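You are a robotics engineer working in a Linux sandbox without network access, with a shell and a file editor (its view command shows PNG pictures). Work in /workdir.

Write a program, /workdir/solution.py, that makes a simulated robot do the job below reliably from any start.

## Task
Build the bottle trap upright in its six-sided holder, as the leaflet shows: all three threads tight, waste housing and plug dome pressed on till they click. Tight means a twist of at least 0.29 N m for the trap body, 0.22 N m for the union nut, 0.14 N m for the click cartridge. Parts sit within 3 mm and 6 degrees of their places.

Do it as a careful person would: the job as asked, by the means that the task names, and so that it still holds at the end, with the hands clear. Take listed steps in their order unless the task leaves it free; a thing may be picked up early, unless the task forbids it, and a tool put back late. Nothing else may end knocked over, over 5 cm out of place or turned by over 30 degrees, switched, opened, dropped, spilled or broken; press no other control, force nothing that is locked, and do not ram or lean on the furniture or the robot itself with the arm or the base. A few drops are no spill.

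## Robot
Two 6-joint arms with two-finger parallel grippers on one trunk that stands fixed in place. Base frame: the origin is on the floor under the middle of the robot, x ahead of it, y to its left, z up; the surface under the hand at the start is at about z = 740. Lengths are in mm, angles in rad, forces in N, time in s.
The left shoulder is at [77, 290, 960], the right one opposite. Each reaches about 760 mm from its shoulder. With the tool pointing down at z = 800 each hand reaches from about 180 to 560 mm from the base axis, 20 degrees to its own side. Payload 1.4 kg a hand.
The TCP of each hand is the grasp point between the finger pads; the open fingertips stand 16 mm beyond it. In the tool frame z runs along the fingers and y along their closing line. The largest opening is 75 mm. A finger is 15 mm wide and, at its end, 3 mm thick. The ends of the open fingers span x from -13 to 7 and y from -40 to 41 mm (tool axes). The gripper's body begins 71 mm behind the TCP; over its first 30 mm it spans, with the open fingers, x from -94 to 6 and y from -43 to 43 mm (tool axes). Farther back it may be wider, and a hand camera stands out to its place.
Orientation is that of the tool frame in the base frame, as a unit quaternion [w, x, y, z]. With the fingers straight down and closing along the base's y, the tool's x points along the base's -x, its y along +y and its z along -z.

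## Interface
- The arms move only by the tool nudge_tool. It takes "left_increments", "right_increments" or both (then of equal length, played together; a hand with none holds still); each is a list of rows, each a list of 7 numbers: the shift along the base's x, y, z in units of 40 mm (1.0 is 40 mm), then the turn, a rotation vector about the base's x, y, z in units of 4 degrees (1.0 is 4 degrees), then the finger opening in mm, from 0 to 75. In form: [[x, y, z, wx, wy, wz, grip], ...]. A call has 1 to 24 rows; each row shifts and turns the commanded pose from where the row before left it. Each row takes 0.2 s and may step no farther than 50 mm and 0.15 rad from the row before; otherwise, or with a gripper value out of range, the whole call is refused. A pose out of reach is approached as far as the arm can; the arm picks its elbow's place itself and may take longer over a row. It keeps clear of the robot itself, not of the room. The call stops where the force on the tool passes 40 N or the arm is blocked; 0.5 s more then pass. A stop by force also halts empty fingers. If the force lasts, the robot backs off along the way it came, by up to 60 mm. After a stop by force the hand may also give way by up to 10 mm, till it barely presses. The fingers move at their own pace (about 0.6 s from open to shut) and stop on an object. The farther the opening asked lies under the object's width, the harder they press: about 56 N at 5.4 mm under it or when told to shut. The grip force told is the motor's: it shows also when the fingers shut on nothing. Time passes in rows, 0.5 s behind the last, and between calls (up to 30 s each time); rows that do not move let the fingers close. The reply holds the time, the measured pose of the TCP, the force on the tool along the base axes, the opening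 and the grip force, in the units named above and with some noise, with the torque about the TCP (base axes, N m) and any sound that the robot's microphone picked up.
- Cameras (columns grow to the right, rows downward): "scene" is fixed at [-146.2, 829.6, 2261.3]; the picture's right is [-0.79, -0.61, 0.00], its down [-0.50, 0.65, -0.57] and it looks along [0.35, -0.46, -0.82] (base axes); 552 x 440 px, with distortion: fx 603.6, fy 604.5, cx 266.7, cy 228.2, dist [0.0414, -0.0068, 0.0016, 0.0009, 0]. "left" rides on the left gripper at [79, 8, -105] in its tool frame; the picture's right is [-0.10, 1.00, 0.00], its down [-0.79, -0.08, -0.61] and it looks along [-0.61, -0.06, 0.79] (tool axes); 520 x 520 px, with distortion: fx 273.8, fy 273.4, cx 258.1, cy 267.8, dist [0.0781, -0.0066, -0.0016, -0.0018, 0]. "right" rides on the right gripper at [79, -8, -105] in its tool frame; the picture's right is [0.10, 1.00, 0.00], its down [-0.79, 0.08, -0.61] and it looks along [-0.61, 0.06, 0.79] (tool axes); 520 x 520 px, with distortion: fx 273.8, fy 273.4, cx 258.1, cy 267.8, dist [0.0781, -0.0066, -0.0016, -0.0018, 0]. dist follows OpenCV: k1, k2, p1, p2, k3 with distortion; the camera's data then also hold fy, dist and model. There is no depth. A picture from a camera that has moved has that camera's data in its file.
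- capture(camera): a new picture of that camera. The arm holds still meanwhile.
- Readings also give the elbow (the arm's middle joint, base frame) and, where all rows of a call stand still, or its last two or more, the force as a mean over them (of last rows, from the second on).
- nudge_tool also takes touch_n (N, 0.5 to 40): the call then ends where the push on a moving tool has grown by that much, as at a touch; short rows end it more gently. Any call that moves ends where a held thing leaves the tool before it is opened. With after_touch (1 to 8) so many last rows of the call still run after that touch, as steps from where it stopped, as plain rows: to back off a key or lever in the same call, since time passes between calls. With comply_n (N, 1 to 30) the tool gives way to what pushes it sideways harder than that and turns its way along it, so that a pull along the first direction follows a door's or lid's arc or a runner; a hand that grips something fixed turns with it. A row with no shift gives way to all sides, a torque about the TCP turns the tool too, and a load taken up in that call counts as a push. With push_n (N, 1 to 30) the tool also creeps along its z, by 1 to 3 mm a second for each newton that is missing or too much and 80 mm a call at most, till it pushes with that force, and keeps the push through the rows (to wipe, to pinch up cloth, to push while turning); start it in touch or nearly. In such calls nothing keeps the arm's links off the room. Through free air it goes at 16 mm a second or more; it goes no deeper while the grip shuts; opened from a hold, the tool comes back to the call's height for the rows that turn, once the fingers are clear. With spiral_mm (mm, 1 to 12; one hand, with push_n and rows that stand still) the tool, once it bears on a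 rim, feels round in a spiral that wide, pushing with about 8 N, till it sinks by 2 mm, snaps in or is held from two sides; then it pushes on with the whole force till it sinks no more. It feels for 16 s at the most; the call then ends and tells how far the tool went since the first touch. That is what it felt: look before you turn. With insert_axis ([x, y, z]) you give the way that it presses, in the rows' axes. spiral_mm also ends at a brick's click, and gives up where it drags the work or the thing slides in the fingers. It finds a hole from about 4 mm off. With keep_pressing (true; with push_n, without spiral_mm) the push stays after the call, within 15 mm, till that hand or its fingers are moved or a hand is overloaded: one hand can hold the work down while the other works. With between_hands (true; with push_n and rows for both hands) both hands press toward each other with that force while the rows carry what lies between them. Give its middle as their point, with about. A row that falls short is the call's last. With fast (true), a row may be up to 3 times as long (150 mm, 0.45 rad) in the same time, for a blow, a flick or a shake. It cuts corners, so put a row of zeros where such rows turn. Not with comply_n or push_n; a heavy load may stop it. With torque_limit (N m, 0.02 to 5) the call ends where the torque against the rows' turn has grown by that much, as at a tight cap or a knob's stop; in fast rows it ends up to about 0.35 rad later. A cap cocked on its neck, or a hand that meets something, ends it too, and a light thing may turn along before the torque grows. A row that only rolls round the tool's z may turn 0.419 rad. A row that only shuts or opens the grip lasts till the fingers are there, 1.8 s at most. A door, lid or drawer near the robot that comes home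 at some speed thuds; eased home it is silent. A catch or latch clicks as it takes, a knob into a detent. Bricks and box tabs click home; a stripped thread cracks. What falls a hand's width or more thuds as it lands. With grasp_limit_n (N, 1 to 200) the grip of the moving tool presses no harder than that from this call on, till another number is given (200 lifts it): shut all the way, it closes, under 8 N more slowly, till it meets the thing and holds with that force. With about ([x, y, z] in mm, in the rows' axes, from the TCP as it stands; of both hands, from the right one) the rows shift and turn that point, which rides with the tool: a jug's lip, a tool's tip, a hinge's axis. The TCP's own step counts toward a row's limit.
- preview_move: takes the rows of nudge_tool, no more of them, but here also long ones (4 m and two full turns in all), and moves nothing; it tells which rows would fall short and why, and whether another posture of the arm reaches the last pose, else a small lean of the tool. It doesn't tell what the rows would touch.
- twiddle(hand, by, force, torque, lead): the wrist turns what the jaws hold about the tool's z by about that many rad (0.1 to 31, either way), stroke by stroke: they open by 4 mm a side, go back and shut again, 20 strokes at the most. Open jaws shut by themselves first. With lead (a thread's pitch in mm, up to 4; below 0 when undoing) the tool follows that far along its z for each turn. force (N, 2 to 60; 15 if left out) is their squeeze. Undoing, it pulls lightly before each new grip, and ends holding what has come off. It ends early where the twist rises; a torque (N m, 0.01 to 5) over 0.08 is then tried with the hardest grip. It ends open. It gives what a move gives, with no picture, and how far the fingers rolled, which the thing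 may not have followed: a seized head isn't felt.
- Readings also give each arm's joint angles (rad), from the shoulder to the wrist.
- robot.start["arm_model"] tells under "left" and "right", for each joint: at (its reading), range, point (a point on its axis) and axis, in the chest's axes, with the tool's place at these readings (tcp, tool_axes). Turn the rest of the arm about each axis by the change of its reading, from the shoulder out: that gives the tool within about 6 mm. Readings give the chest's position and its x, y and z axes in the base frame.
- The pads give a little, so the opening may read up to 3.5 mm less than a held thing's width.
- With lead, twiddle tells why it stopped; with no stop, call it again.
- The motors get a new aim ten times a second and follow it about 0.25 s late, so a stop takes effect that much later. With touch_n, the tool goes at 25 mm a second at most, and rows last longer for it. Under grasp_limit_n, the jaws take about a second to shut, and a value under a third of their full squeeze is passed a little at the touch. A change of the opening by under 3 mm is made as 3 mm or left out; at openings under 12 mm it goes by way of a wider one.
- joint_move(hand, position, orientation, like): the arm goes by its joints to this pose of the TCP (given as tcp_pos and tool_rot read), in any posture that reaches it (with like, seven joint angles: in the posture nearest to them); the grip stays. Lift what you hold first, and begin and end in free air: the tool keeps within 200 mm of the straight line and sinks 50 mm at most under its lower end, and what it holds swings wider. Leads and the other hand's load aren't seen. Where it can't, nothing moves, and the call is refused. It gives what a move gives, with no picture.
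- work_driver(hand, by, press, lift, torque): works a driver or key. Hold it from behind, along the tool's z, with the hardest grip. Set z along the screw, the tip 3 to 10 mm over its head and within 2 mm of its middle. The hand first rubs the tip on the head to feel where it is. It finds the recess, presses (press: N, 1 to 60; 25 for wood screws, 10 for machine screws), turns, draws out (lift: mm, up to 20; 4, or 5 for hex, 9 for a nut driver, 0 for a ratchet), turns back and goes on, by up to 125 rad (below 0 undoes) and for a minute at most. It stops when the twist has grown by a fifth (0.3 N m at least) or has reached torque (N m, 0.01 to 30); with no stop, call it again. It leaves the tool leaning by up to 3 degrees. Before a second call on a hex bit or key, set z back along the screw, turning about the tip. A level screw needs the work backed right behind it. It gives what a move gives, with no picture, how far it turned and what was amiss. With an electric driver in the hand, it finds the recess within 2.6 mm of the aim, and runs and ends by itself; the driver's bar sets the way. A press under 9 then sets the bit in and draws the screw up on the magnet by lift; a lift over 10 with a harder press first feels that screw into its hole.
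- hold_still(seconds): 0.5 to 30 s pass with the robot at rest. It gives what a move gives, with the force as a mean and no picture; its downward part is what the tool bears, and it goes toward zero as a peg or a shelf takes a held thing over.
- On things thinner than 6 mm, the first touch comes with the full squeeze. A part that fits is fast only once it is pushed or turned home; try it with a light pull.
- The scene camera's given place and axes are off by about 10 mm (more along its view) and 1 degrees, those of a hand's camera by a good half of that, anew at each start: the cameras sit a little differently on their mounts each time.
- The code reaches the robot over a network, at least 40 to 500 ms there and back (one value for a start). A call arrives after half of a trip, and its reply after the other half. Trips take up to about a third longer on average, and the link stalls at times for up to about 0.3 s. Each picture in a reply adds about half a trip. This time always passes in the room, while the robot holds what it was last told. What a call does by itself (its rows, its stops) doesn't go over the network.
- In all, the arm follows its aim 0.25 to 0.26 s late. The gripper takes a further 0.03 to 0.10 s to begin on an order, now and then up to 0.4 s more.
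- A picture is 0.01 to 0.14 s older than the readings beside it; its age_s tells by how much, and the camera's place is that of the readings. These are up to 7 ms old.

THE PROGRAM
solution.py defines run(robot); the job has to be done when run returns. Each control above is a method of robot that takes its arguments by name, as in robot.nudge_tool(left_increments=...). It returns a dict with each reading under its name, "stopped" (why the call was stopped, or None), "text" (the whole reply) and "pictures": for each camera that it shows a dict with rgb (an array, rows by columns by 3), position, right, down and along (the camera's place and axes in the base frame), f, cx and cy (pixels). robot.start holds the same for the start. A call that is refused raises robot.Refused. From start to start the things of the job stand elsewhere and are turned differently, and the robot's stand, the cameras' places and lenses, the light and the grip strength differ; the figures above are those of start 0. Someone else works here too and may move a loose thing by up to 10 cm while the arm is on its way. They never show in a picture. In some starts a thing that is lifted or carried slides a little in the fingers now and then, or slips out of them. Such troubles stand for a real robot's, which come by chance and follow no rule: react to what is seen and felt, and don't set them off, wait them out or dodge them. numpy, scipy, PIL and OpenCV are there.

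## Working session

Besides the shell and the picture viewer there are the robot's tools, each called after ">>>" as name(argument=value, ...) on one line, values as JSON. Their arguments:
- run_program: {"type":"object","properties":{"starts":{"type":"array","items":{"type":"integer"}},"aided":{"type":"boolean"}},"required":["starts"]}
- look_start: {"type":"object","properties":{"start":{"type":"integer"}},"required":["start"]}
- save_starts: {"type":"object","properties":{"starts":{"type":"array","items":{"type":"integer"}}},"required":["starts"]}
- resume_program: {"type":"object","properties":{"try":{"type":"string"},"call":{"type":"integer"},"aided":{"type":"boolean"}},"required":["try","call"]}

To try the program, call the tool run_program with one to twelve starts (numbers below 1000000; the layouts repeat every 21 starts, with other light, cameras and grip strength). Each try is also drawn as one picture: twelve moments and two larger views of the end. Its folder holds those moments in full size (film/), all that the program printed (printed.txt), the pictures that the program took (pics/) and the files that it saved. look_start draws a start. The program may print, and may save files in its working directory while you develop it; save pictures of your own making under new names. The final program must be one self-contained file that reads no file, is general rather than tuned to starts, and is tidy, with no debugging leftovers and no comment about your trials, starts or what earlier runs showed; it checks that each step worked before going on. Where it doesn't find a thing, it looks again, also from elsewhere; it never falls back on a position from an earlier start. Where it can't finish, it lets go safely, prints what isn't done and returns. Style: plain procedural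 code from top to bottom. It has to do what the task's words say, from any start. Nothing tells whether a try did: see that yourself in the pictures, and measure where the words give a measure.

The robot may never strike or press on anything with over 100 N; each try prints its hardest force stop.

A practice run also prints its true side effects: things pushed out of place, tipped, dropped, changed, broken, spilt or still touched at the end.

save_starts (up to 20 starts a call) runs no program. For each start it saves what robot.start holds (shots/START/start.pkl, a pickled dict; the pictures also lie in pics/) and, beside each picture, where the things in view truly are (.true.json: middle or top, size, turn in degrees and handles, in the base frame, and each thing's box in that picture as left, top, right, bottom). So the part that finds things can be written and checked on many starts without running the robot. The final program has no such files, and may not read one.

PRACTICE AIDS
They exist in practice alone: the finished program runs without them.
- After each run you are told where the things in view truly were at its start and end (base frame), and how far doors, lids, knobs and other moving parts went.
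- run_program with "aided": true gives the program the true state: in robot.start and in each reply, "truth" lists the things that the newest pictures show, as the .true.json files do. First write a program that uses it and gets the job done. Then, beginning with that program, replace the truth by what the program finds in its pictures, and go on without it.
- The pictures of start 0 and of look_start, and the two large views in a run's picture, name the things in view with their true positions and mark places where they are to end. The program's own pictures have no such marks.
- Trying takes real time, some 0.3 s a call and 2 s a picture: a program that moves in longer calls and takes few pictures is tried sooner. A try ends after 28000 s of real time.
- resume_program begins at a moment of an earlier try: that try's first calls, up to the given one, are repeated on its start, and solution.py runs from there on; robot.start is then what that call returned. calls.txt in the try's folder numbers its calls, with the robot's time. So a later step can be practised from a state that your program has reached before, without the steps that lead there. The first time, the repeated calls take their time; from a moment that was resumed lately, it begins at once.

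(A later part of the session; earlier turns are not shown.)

```bash
cd /workdir/dev && wc -l src/*.py xcommon.py && cat build.sh
```

```text
   91 src/10_math.py
  115 src/20_arm.py
  179 src/30_move.py
  233 src/40_see.py
   49 src/45_shapes.py
   72 src/46_parts.py
  131 src/50_fixed.py
   41 src/55_world.py
  134 src/60_cal.py
   31 src/65_survey.py
  143 src/66_find.py
  149 src/70_grasp.py
  162 src/75_handle.py
   41 src/80_press.py
   97 src/85_screw.py
  156 xcommon.py
 1824 total
#!/bin/bash
cd /workdir/dev
python3 - "$@" <<'PY'
import glob,sys
core='\n\n\n'.join(open(f).read().strip('\n') for f in sorted(glob.glob('src/*.py')))+'\n'
open('core.py','w').write(core)
open('../solution.py','w').write(core+''.join('\n\n'+open(f).read() for f in sys.argv[1:]))
PY
python3 -c "import ast;ast.parse(open('/workdir/solution.py').read())"
```

```bash
cd /workdir/dev && cat src/00* src/10_math.py src/20_arm.py src/30_move.py
```

```text
"""Builds the bottle trap in its holder, step by step as the leaflet shows.

Lengths are in mm, angles in rad. A pose is a pair (place, rotation matrix) in the base frame.
"""
from types import SimpleNamespace

import cv2
import numpy as np
from scipy.spatial.distance import cdist
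from scipy.spatial.transform import Rotation

TABLE = 740.0
SIDE = {"left": 1.0, "right": -1.0}
OTHER = {"left": "right", "right": "left"}
UP = np.array([0.0, 0.0, 1.0])
DOWN = np.diag([-1.0, 1.0, -1.0])
DEG = np.pi / 180

S = SimpleNamespace()  # what the program knows about the robot and the table


class Trouble(Exception):
    """A step did not work out."""


# ---------------------------------------------------------------- geometry

def rx(a):
    c, s = np.cos(a), np.sin(a)
    return np.array([[1, 0, 0], [0, c, -s], [0, s, c]])


def ry(a):
    c, s = np.cos(a), np.sin(a)
    return np.array([[c, 0, s], [0, 1, 0], [-s, 0, c]])


def rz(a):
    c, s = np.cos(a), np.sin(a)
    return np.array([[c, -s, 0], [s, c, 0], [0, 0, 1]])


def turn(vector):
    return cv2.Rodrigues(np.asarray(vector, float))[0]


def turn_vector(R):
    return Rotation.from_matrix(R).as_rotvec()


def norm(v):
    return np.linalg.norm(v, axis=-1)


def unit(v):
    return v / np.maximum(norm(v), 1e-9)[..., None]


def wrap(a, period=2 * np.pi):
    return (a + period / 2) % period - period / 2


def bearing(v):
    return np.arctan2(v[1], v[0])


def level(a):
    return np.array([np.cos(a), np.sin(a), 0.0])


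def swing(a, b):
    """The shortest turn that takes direction a to direction b."""
    axis = np.cross(a, b)
    return turn(unit(axis) * np.arctan2(norm(axis), a @ b))


def compose(a, b):
    return a[0] + a[1] @ b[0], a[1] @ b[1]


def invert(a):
    return -a[1].T @ a[0], a[1].T


def place(pose, points):
    return np.asarray(points, float) @ pose[1].T + pose[0]


def tool(heading, tilt):
    """Fingers closing level, leaning from straight down toward the heading."""
    return rz(heading) @ ry(-tilt) @ DOWN
# ---------------------------------------------------------------- the arms

JOINT_LOW = np.array([-2.58, -1.53, 0.36, -1.535, 0.035, -2.059])
JOINT_HIGH = np.array([2.58, 2.05, 3.05, 1.535, 3.106, 2.059])
UPPER_ARM, FOREARM, FOREARM_BEND = 264.0, 252.24, 0.2402
WRIST_TO_TCP = np.array([44.0, 0.0, 166.3])
# An arm's errors: joint offsets, give under weight, play of the wrist joints, the camera's mount, the arm's foot.
OFFSETS, GIVE, PLAY, MOUNT, FOOT = slice(0, 6), slice(6, 11), slice(11, 14), slice(14, 20), slice(20, 25)
ERROR_USUAL = np.r_[[0] * 6, 0, 0.1, 0.3, 0.3, 0.3, 0.1, 0.1, 0.3, [0] * 11] * DEG
ERROR_SPREAD = np.r_[np.array([2, 2, 2, 3, 3, 3, 0.1, 0.1, 0.3, 0.5, 0.5, 0.07, 0.07, 0.2]) * DEG,
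                     5.5, 3.5, 5.5, [0.35 * DEG] * 3, 2, 2, 2, 0.5 * DEG, 0.5 * DEG]


def shoulder(hand):
    return np.array([60.0, 300.0 * SIDE[hand], 960.0])


def links(hand, q):
    """The places of shoulder, elbow, forearm's end and wrist, and the tool's pose."""
    s = SIDE[hand]
    column = rz(-s * q[0])
    upper = column @ ry(q[1])
    fore = upper @ ry(q[2] - np.pi / 2)
    wrist = fore @ ry(q[3] - np.pi / 2)
    R = wrist @ rx(s * (q[4] - np.pi / 2)) @ rz(s * q[5]) @ DOWN
    steps = [shoulder(hand) + 20 * column[:, 0], UPPER_ARM * upper[:, 2], fore @ [245, 0, 60], -74 * wrist[:, 2]]
    points = np.cumsum(steps, 0)
    return points, (points[3] + R @ WRIST_TO_TCP, R)


def forward(hand, q):
    return links(hand, q)[1]


def inverse(hand, pose, loose=False):
    """The joint angles for a tool pose; None beyond the arm's length, unless loose."""
    s = SIDE[hand]
    wrist = pose[0] - pose[1] @ WRIST_TO_TCP - shoulder(hand)
    column = bearing(wrist)
    M = rz(-column) @ pose[1] @ DOWN
    pitch = np.arctan2(M[0, 2], M[2, 2])
    x = np.hypot(wrist[0], wrist[1]) - 20 + 74 * np.sin(pitch)
    z = wrist[2] + 74 * np.cos(pitch)
    c = (x * x + z * z - UPPER_ARM ** 2 - FOREARM ** 2) / (2 * UPPER_ARM * FOREARM)
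    if abs(c) > 1 and not loose:
        return None
    bend = np.arccos(np.clip(c, -1, 1))
    q1 = np.arctan2(x, z) - np.arctan2(FOREARM * np.sin(bend), UPPER_ARM + FOREARM * np.cos(bend))
    q2 = bend + FOREARM_BEND
    return np.array([-s * column, q1, q2, pitch - q1 - q2 + np.pi,
                     np.pi / 2 - s * np.arcsin(np.clip(M[1, 2], -1, 1)), s * np.arctan2(M[1, 0], M[1, 1])])


def weight_torques(hand, q):
    """Roughly what the arm's own weight puts on its joints, in N m."""
    s = SIDE[hand]
    points, pose = links(hand, q)
    across = rz(-s * q[0])[:, 1]
    masses = [(1.47, (points[0] + points[1]) / 2), (0.98, (points[1] + points[2]) / 2),
              (0.47, (points[2] + points[3]) / 2), (0.40, points[3]), (0.75, place(pose, [-36, 0, -100]))]
    axes = [across, across, across, s * unit(np.cross(across, -pose[1][:, 2])), -s * pose[1][:, 2]]
    pivots = [points[0], points[1], points[2], points[3], points[3]]
    torques = [0.0]
    for k, (axis, pivot) in enumerate(zip(axes, pivots)):
        lever = sum(m * (at - pivot) for m, at in masses[k:])
        torques.append(0.00981 * (lever[0] * axis[1] - lever[1] * axis[0]))
    return np.array(torques)


def joint_errors(torques, errors):
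    play = np.r_[0, 0, 0, errors[PLAY]] * np.tanh(torques / 0.05)
    return errors[OFFSETS] + np.r_[0, errors[GIVE]] * torques + play


def foot_error(hand, errors):
    R = turn([*errors[FOOT][3:], 0])
    return errors[FOOT][:3] + shoulder(hand) - R @ shoulder(hand), R


def real_pose(hand, q, errors, torques=None):
    """Where the tool really is when the motors read these angles."""
    torques = weight_torques(hand, q) if torques is None else torques
    return compose(foot_error(hand, errors), forward(hand, q + joint_errors(torques, errors)))


def true_pose(hand, read):
    return real_pose(hand, inverse(hand, read, loose=True), S.errors[hand])


def motor_joints(hand, pose):
    """The motor angles that really put the tool at this pose."""
    errors = S.errors[hand]
    real = inverse(hand, compose(invert(foot_error(hand, errors)), pose), loose=True)
    q = real - errors[OFFSETS]
    for _ in range(2):
        q = real - joint_errors(weight_torques(hand, q), errors)
    return q


def slack(hand, pose):
    """How far the nearest joint is from its limit at this pose; negative out of reach."""
    q = inverse(hand, pose)
    if q is None:
        return -1.0
    stretch = q[2] - JOINT_LOW[2]
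    q = q - S.errors[hand][OFFSETS]
    return min((q - JOINT_LOW).min(), (JOINT_HIGH - q).min(), stretch)


def mount(hand, errors=None):
    """The hand camera's pose in the tool frame, as built or with an arm's errors."""
    s = SIDE[hand]
    at = np.array([79.2, 7.75 * s, -104.8])
    R = turn([-0.4966, -0.5473, 1.6019] if s > 0 else [-0.5334, -0.4838, 1.4153])
    return (at, R) if errors is None else (at + errors[MOUNT][:3], turn(errors[MOUNT][3:]) @ R)
# ---------------------------------------------------------------- keeping clear of things

# Balls (x, y, z, radius) that cover a shut finger and the rest of the hand, in the tool frame.
FINGER_BALLS = np.array([[4.5, 1.5, 13.5, 2], [-3, 1.5, 13.5, 2], [4, 2.3, 6, 2.6], [-10, 2, 6, 2.4], [4, 2.8, -3, 3], [-18, 2.8, -3, 3],
                         [3, 4, -12, 4], [-11, 4, -12, 4], [-25, 4, -12, 4], [1, 7, -26, 7], [-17, 7, -26, 7], [-36, 7, -26, 7],
                         [-2, 11, -42, 10], [-26, 11, -42, 10], [-46, 10, -30, 10], [-60, 13, -40, 15],
                         [-5, 13, -60, 13], [-36, 13, -60, 13], [-62, 13, -60, 13], [-82, 13, -66, 16]])
HAND_BALLS = np.array([[x, y, -82, 16] for x in (-9, -44, -80) for y in (-30, 0, 30)]
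                      + [[-44, 0, -115, 36], [-44, 0, -160, 38], [-44, 0, -200, 40], [-90, 0, -190, 38]]
                      + [[10, 0, -122, 10], [35, 0, -120, 10], [60, 0, -117, 10]])


def hand_balls(hand, gap):
    cameras = [[*(lens - 12 * axes[:, 2]), 15] for lens, axes in (mount(hand), mount(hand, S.errors[hand]))]
    return np.vstack([(FINGER_BALLS + [0, gap / 2, 0, 0]) * [1, side, 1, 1] for side in (1, -1)] + [HAND_BALLS, cameras])


def arm_balls(hand, pose, balls):
    """Balls that ride with the tool, put into the base frame, and those of the forearm."""
    joints = links(hand, inverse(hand, pose, loose=True))[0]
    forearm = np.c_[np.linspace(joints[1], joints[2], 5), [40] * 5]
    return np.vstack([np.c_[place(pose, balls[:, :3]), balls[:, 3]], forearm])


def surroundings(blocks, table=True):
    """A function that tells how near some balls come to the table or to blocks (pose, half size, rounded or not)."""
    middles, axes = np.array([b[0][0] for b in blocks], float), np.array([b[0][1] for b in blocks])
    halves, rounded = np.array([b[1] for b in blocks], float), np.array([b[2] for b in blocks])

    def nearest(balls):
        out = np.abs((balls[:, :3] - middles[:, None]) @ axes)
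        out[rounded, :, 0], out[rounded, :, 1] = norm(out[rounded, :, :2]), 0
        out -= halves[:, None]
        distance = (norm(np.maximum(out, 0)) + np.minimum(out.max(-1), 0)).min(0)
        return ((np.minimum(distance, balls[:, 2] - TABLE) if table else distance) - balls[:, 3]).min()
    return nearest


def apart(balls, others):
    return (cdist(balls[:, :3], others[:, :3]) - others[:, 3] - balls[:, 3:]).min()


def room_for(hand):
    """A function that tells how near the arm, with what it holds, comes to anything at a pose of its tool."""
    other = OTHER[hand]
    its_balls = arm_balls(other, aim(other), hand_balls(other, S.grip[other]))
    own = np.vstack([hand_balls(hand, S.gap[hand]), S.load[hand]])
    nearest = surroundings(obstacles())

    def room(pose):
        balls = arm_balls(hand, pose, own)
        return min(nearest(balls), apart(balls, its_balls) - 15)
    return room


# ---------------------------------------------------------------- moving

def read_pose(reply, hand):
    w, x, y, z = reply[hand + "_tool_rot"]
    return np.array(reply[hand + "_tcp_pos"], float), Rotation.from_quat([x, y, z, w]).as_matrix()


def note(reply):
    S.reply = reply
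    for hand in SIDE:
        S.read[hand] = read_pose(reply, hand)
        S.gap[hand] = reply[hand + "_finger_gap"]
    return reply


def here(hand):
    return true_pose(hand, S.read[hand])


def aim(hand):
    return true_pose(hand, S.command[hand])


def send(hand, path, **options):
    """Plays a path of motor poses with the grip that is set; gives the last reply."""
    for first in range(0, len(path), 24):
        rows = []
        for pose in path[first:first + 24]:
            before = S.command[hand]
            rows.append([*((pose[0] - before[0]) / 40), *(turn_vector(pose[1] @ before[1].T) / (4 * DEG)), S.grip[hand]])
            S.command[hand] = pose
        reply = note(S.robot.nudge_tool(**{hand + "_increments": np.array(rows).tolist()}, **options))
        if reply["stopped"] or "out of reach" in reply["text"]:
            S.command[hand] = S.read[hand]
            break
    return reply


def joint_steps(hand, start, goal, step=35.0):
    """Motor angles along the way from one posture to another, a row apart."""
    probe = [forward(hand, start + (goal - start) * u) for u in np.linspace(0, 1, 7)]
    length = 6 * max(max(norm(b[0] - a[0]) / step, norm(turn_vector(b[1] @ a[1].T)) / 0.125)
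                     for a, b in zip(probe, probe[1:]))
    return np.linspace(start, goal, int(length) + 2)[1:]


def line_steps(start, goal, step):
    """Poses along the straight way from one pose to another."""
    shift, turning = goal[0] - start[0], turn_vector(goal[1] @ start[1].T)
    rows = int(max(norm(shift) / step, norm(turning) / 0.1)) + 1
    return [(start[0] + shift * k / rows, turn(turning * k / rows) @ start[1]) for k in range(1, rows + 1)]


def follow(hand, poses, **options):
    return send(hand, [forward(hand, motor_joints(hand, pose)) for pose in poses], **options)


def go_straight(hand, pose, step=15.0, **options):
    return follow(hand, line_steps(aim(hand), pose, step), **options)


def shift_by(hand, shift, step=15.0, **options):
    at, R = aim(hand)
    return go_straight(hand, (at + shift, R), step, **options)


def set_grip(hand, opening, **options):
    S.grip[hand] = float(np.clip(opening, 0, 75))
    return send(hand, [S.command[hand]], **options)


def find_way(hand, start, goal):
    """Postures that lead from one to another clear of everything, or None."""
    room_at = room_for(hand)

    def room(q):
        return room_at(real_pose(hand, q, S.errors[hand]))

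    def free(a, b):
        return all(room(q) + 2 > min(25, *(there + 0.3 * norm(forward(hand, q)[0] - at) for there, at in ends))
                   for q in joint_steps(hand, a, b, 20))

    ends = [(room(q), forward(hand, q)[0]) for q in (start, goal)]
    if ends[1][0] < 0:
        return None
    if free(start, goal):
        return [goal]
    random = np.random.default_rng(0)
    for spread in (0.25, 0.5, 0.8):
        stops = [np.clip(start + u * (goal - start) + spread * (random.normal(size=6) * 0.6 + [0, -0.8, 0, 0, 0, 0]),
                         JOINT_LOW + 0.1, JOINT_HIGH - 0.1) for u in np.linspace(0, 1, 30)]
        stops = sorted((q for q in stops if room(q) > 30), key=lambda q: norm(q - start) + norm(q - goal))
        first, last = [], []
        for stop in stops:
            first += [stop] * free(start, stop)
            last += [stop] * free(stop, goal)
            if first and last and first[-1] is last[-1]:
                return [stop, goal]
        for a, b in sorted(((a, b) for a in first for b in last), key=lambda ab: norm(ab[0] - ab[1]))[:12]:
            if free(a, b):
                return [a, b, goal]
    return None


def travel(hand, pose, make_room=True):
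    """Takes the hand to a pose by a way that is clear; the other hand makes room if it has to."""
    q = inverse(hand, S.command[hand], loose=True)
    way = find_way(hand, q, motor_joints(hand, pose))
    if way is None and make_room:
        park(OTHER[hand], False)
        way = find_way(hand, q, motor_joints(hand, pose))
    if way is None:
        raise Trouble(f"no clear way for the {hand} hand")
    path = []
    for stop in way:
        path += [forward(hand, step) for step in joint_steps(hand, q, stop)]
        q = stop
    reply = send(hand, path)
    if reply["stopped"] or norm(here(hand)[0] - pose[0]) > 20:
        raise Trouble(f"the {hand} hand was stopped on its way")


def park(hand, make_room=True):
    travel(hand, (np.array([215, 470 * SIDE[hand], 1010.0]), tool(0.8 * SIDE[hand], 0.3)), make_room)cat: 'src/00*': No such file or directory
```

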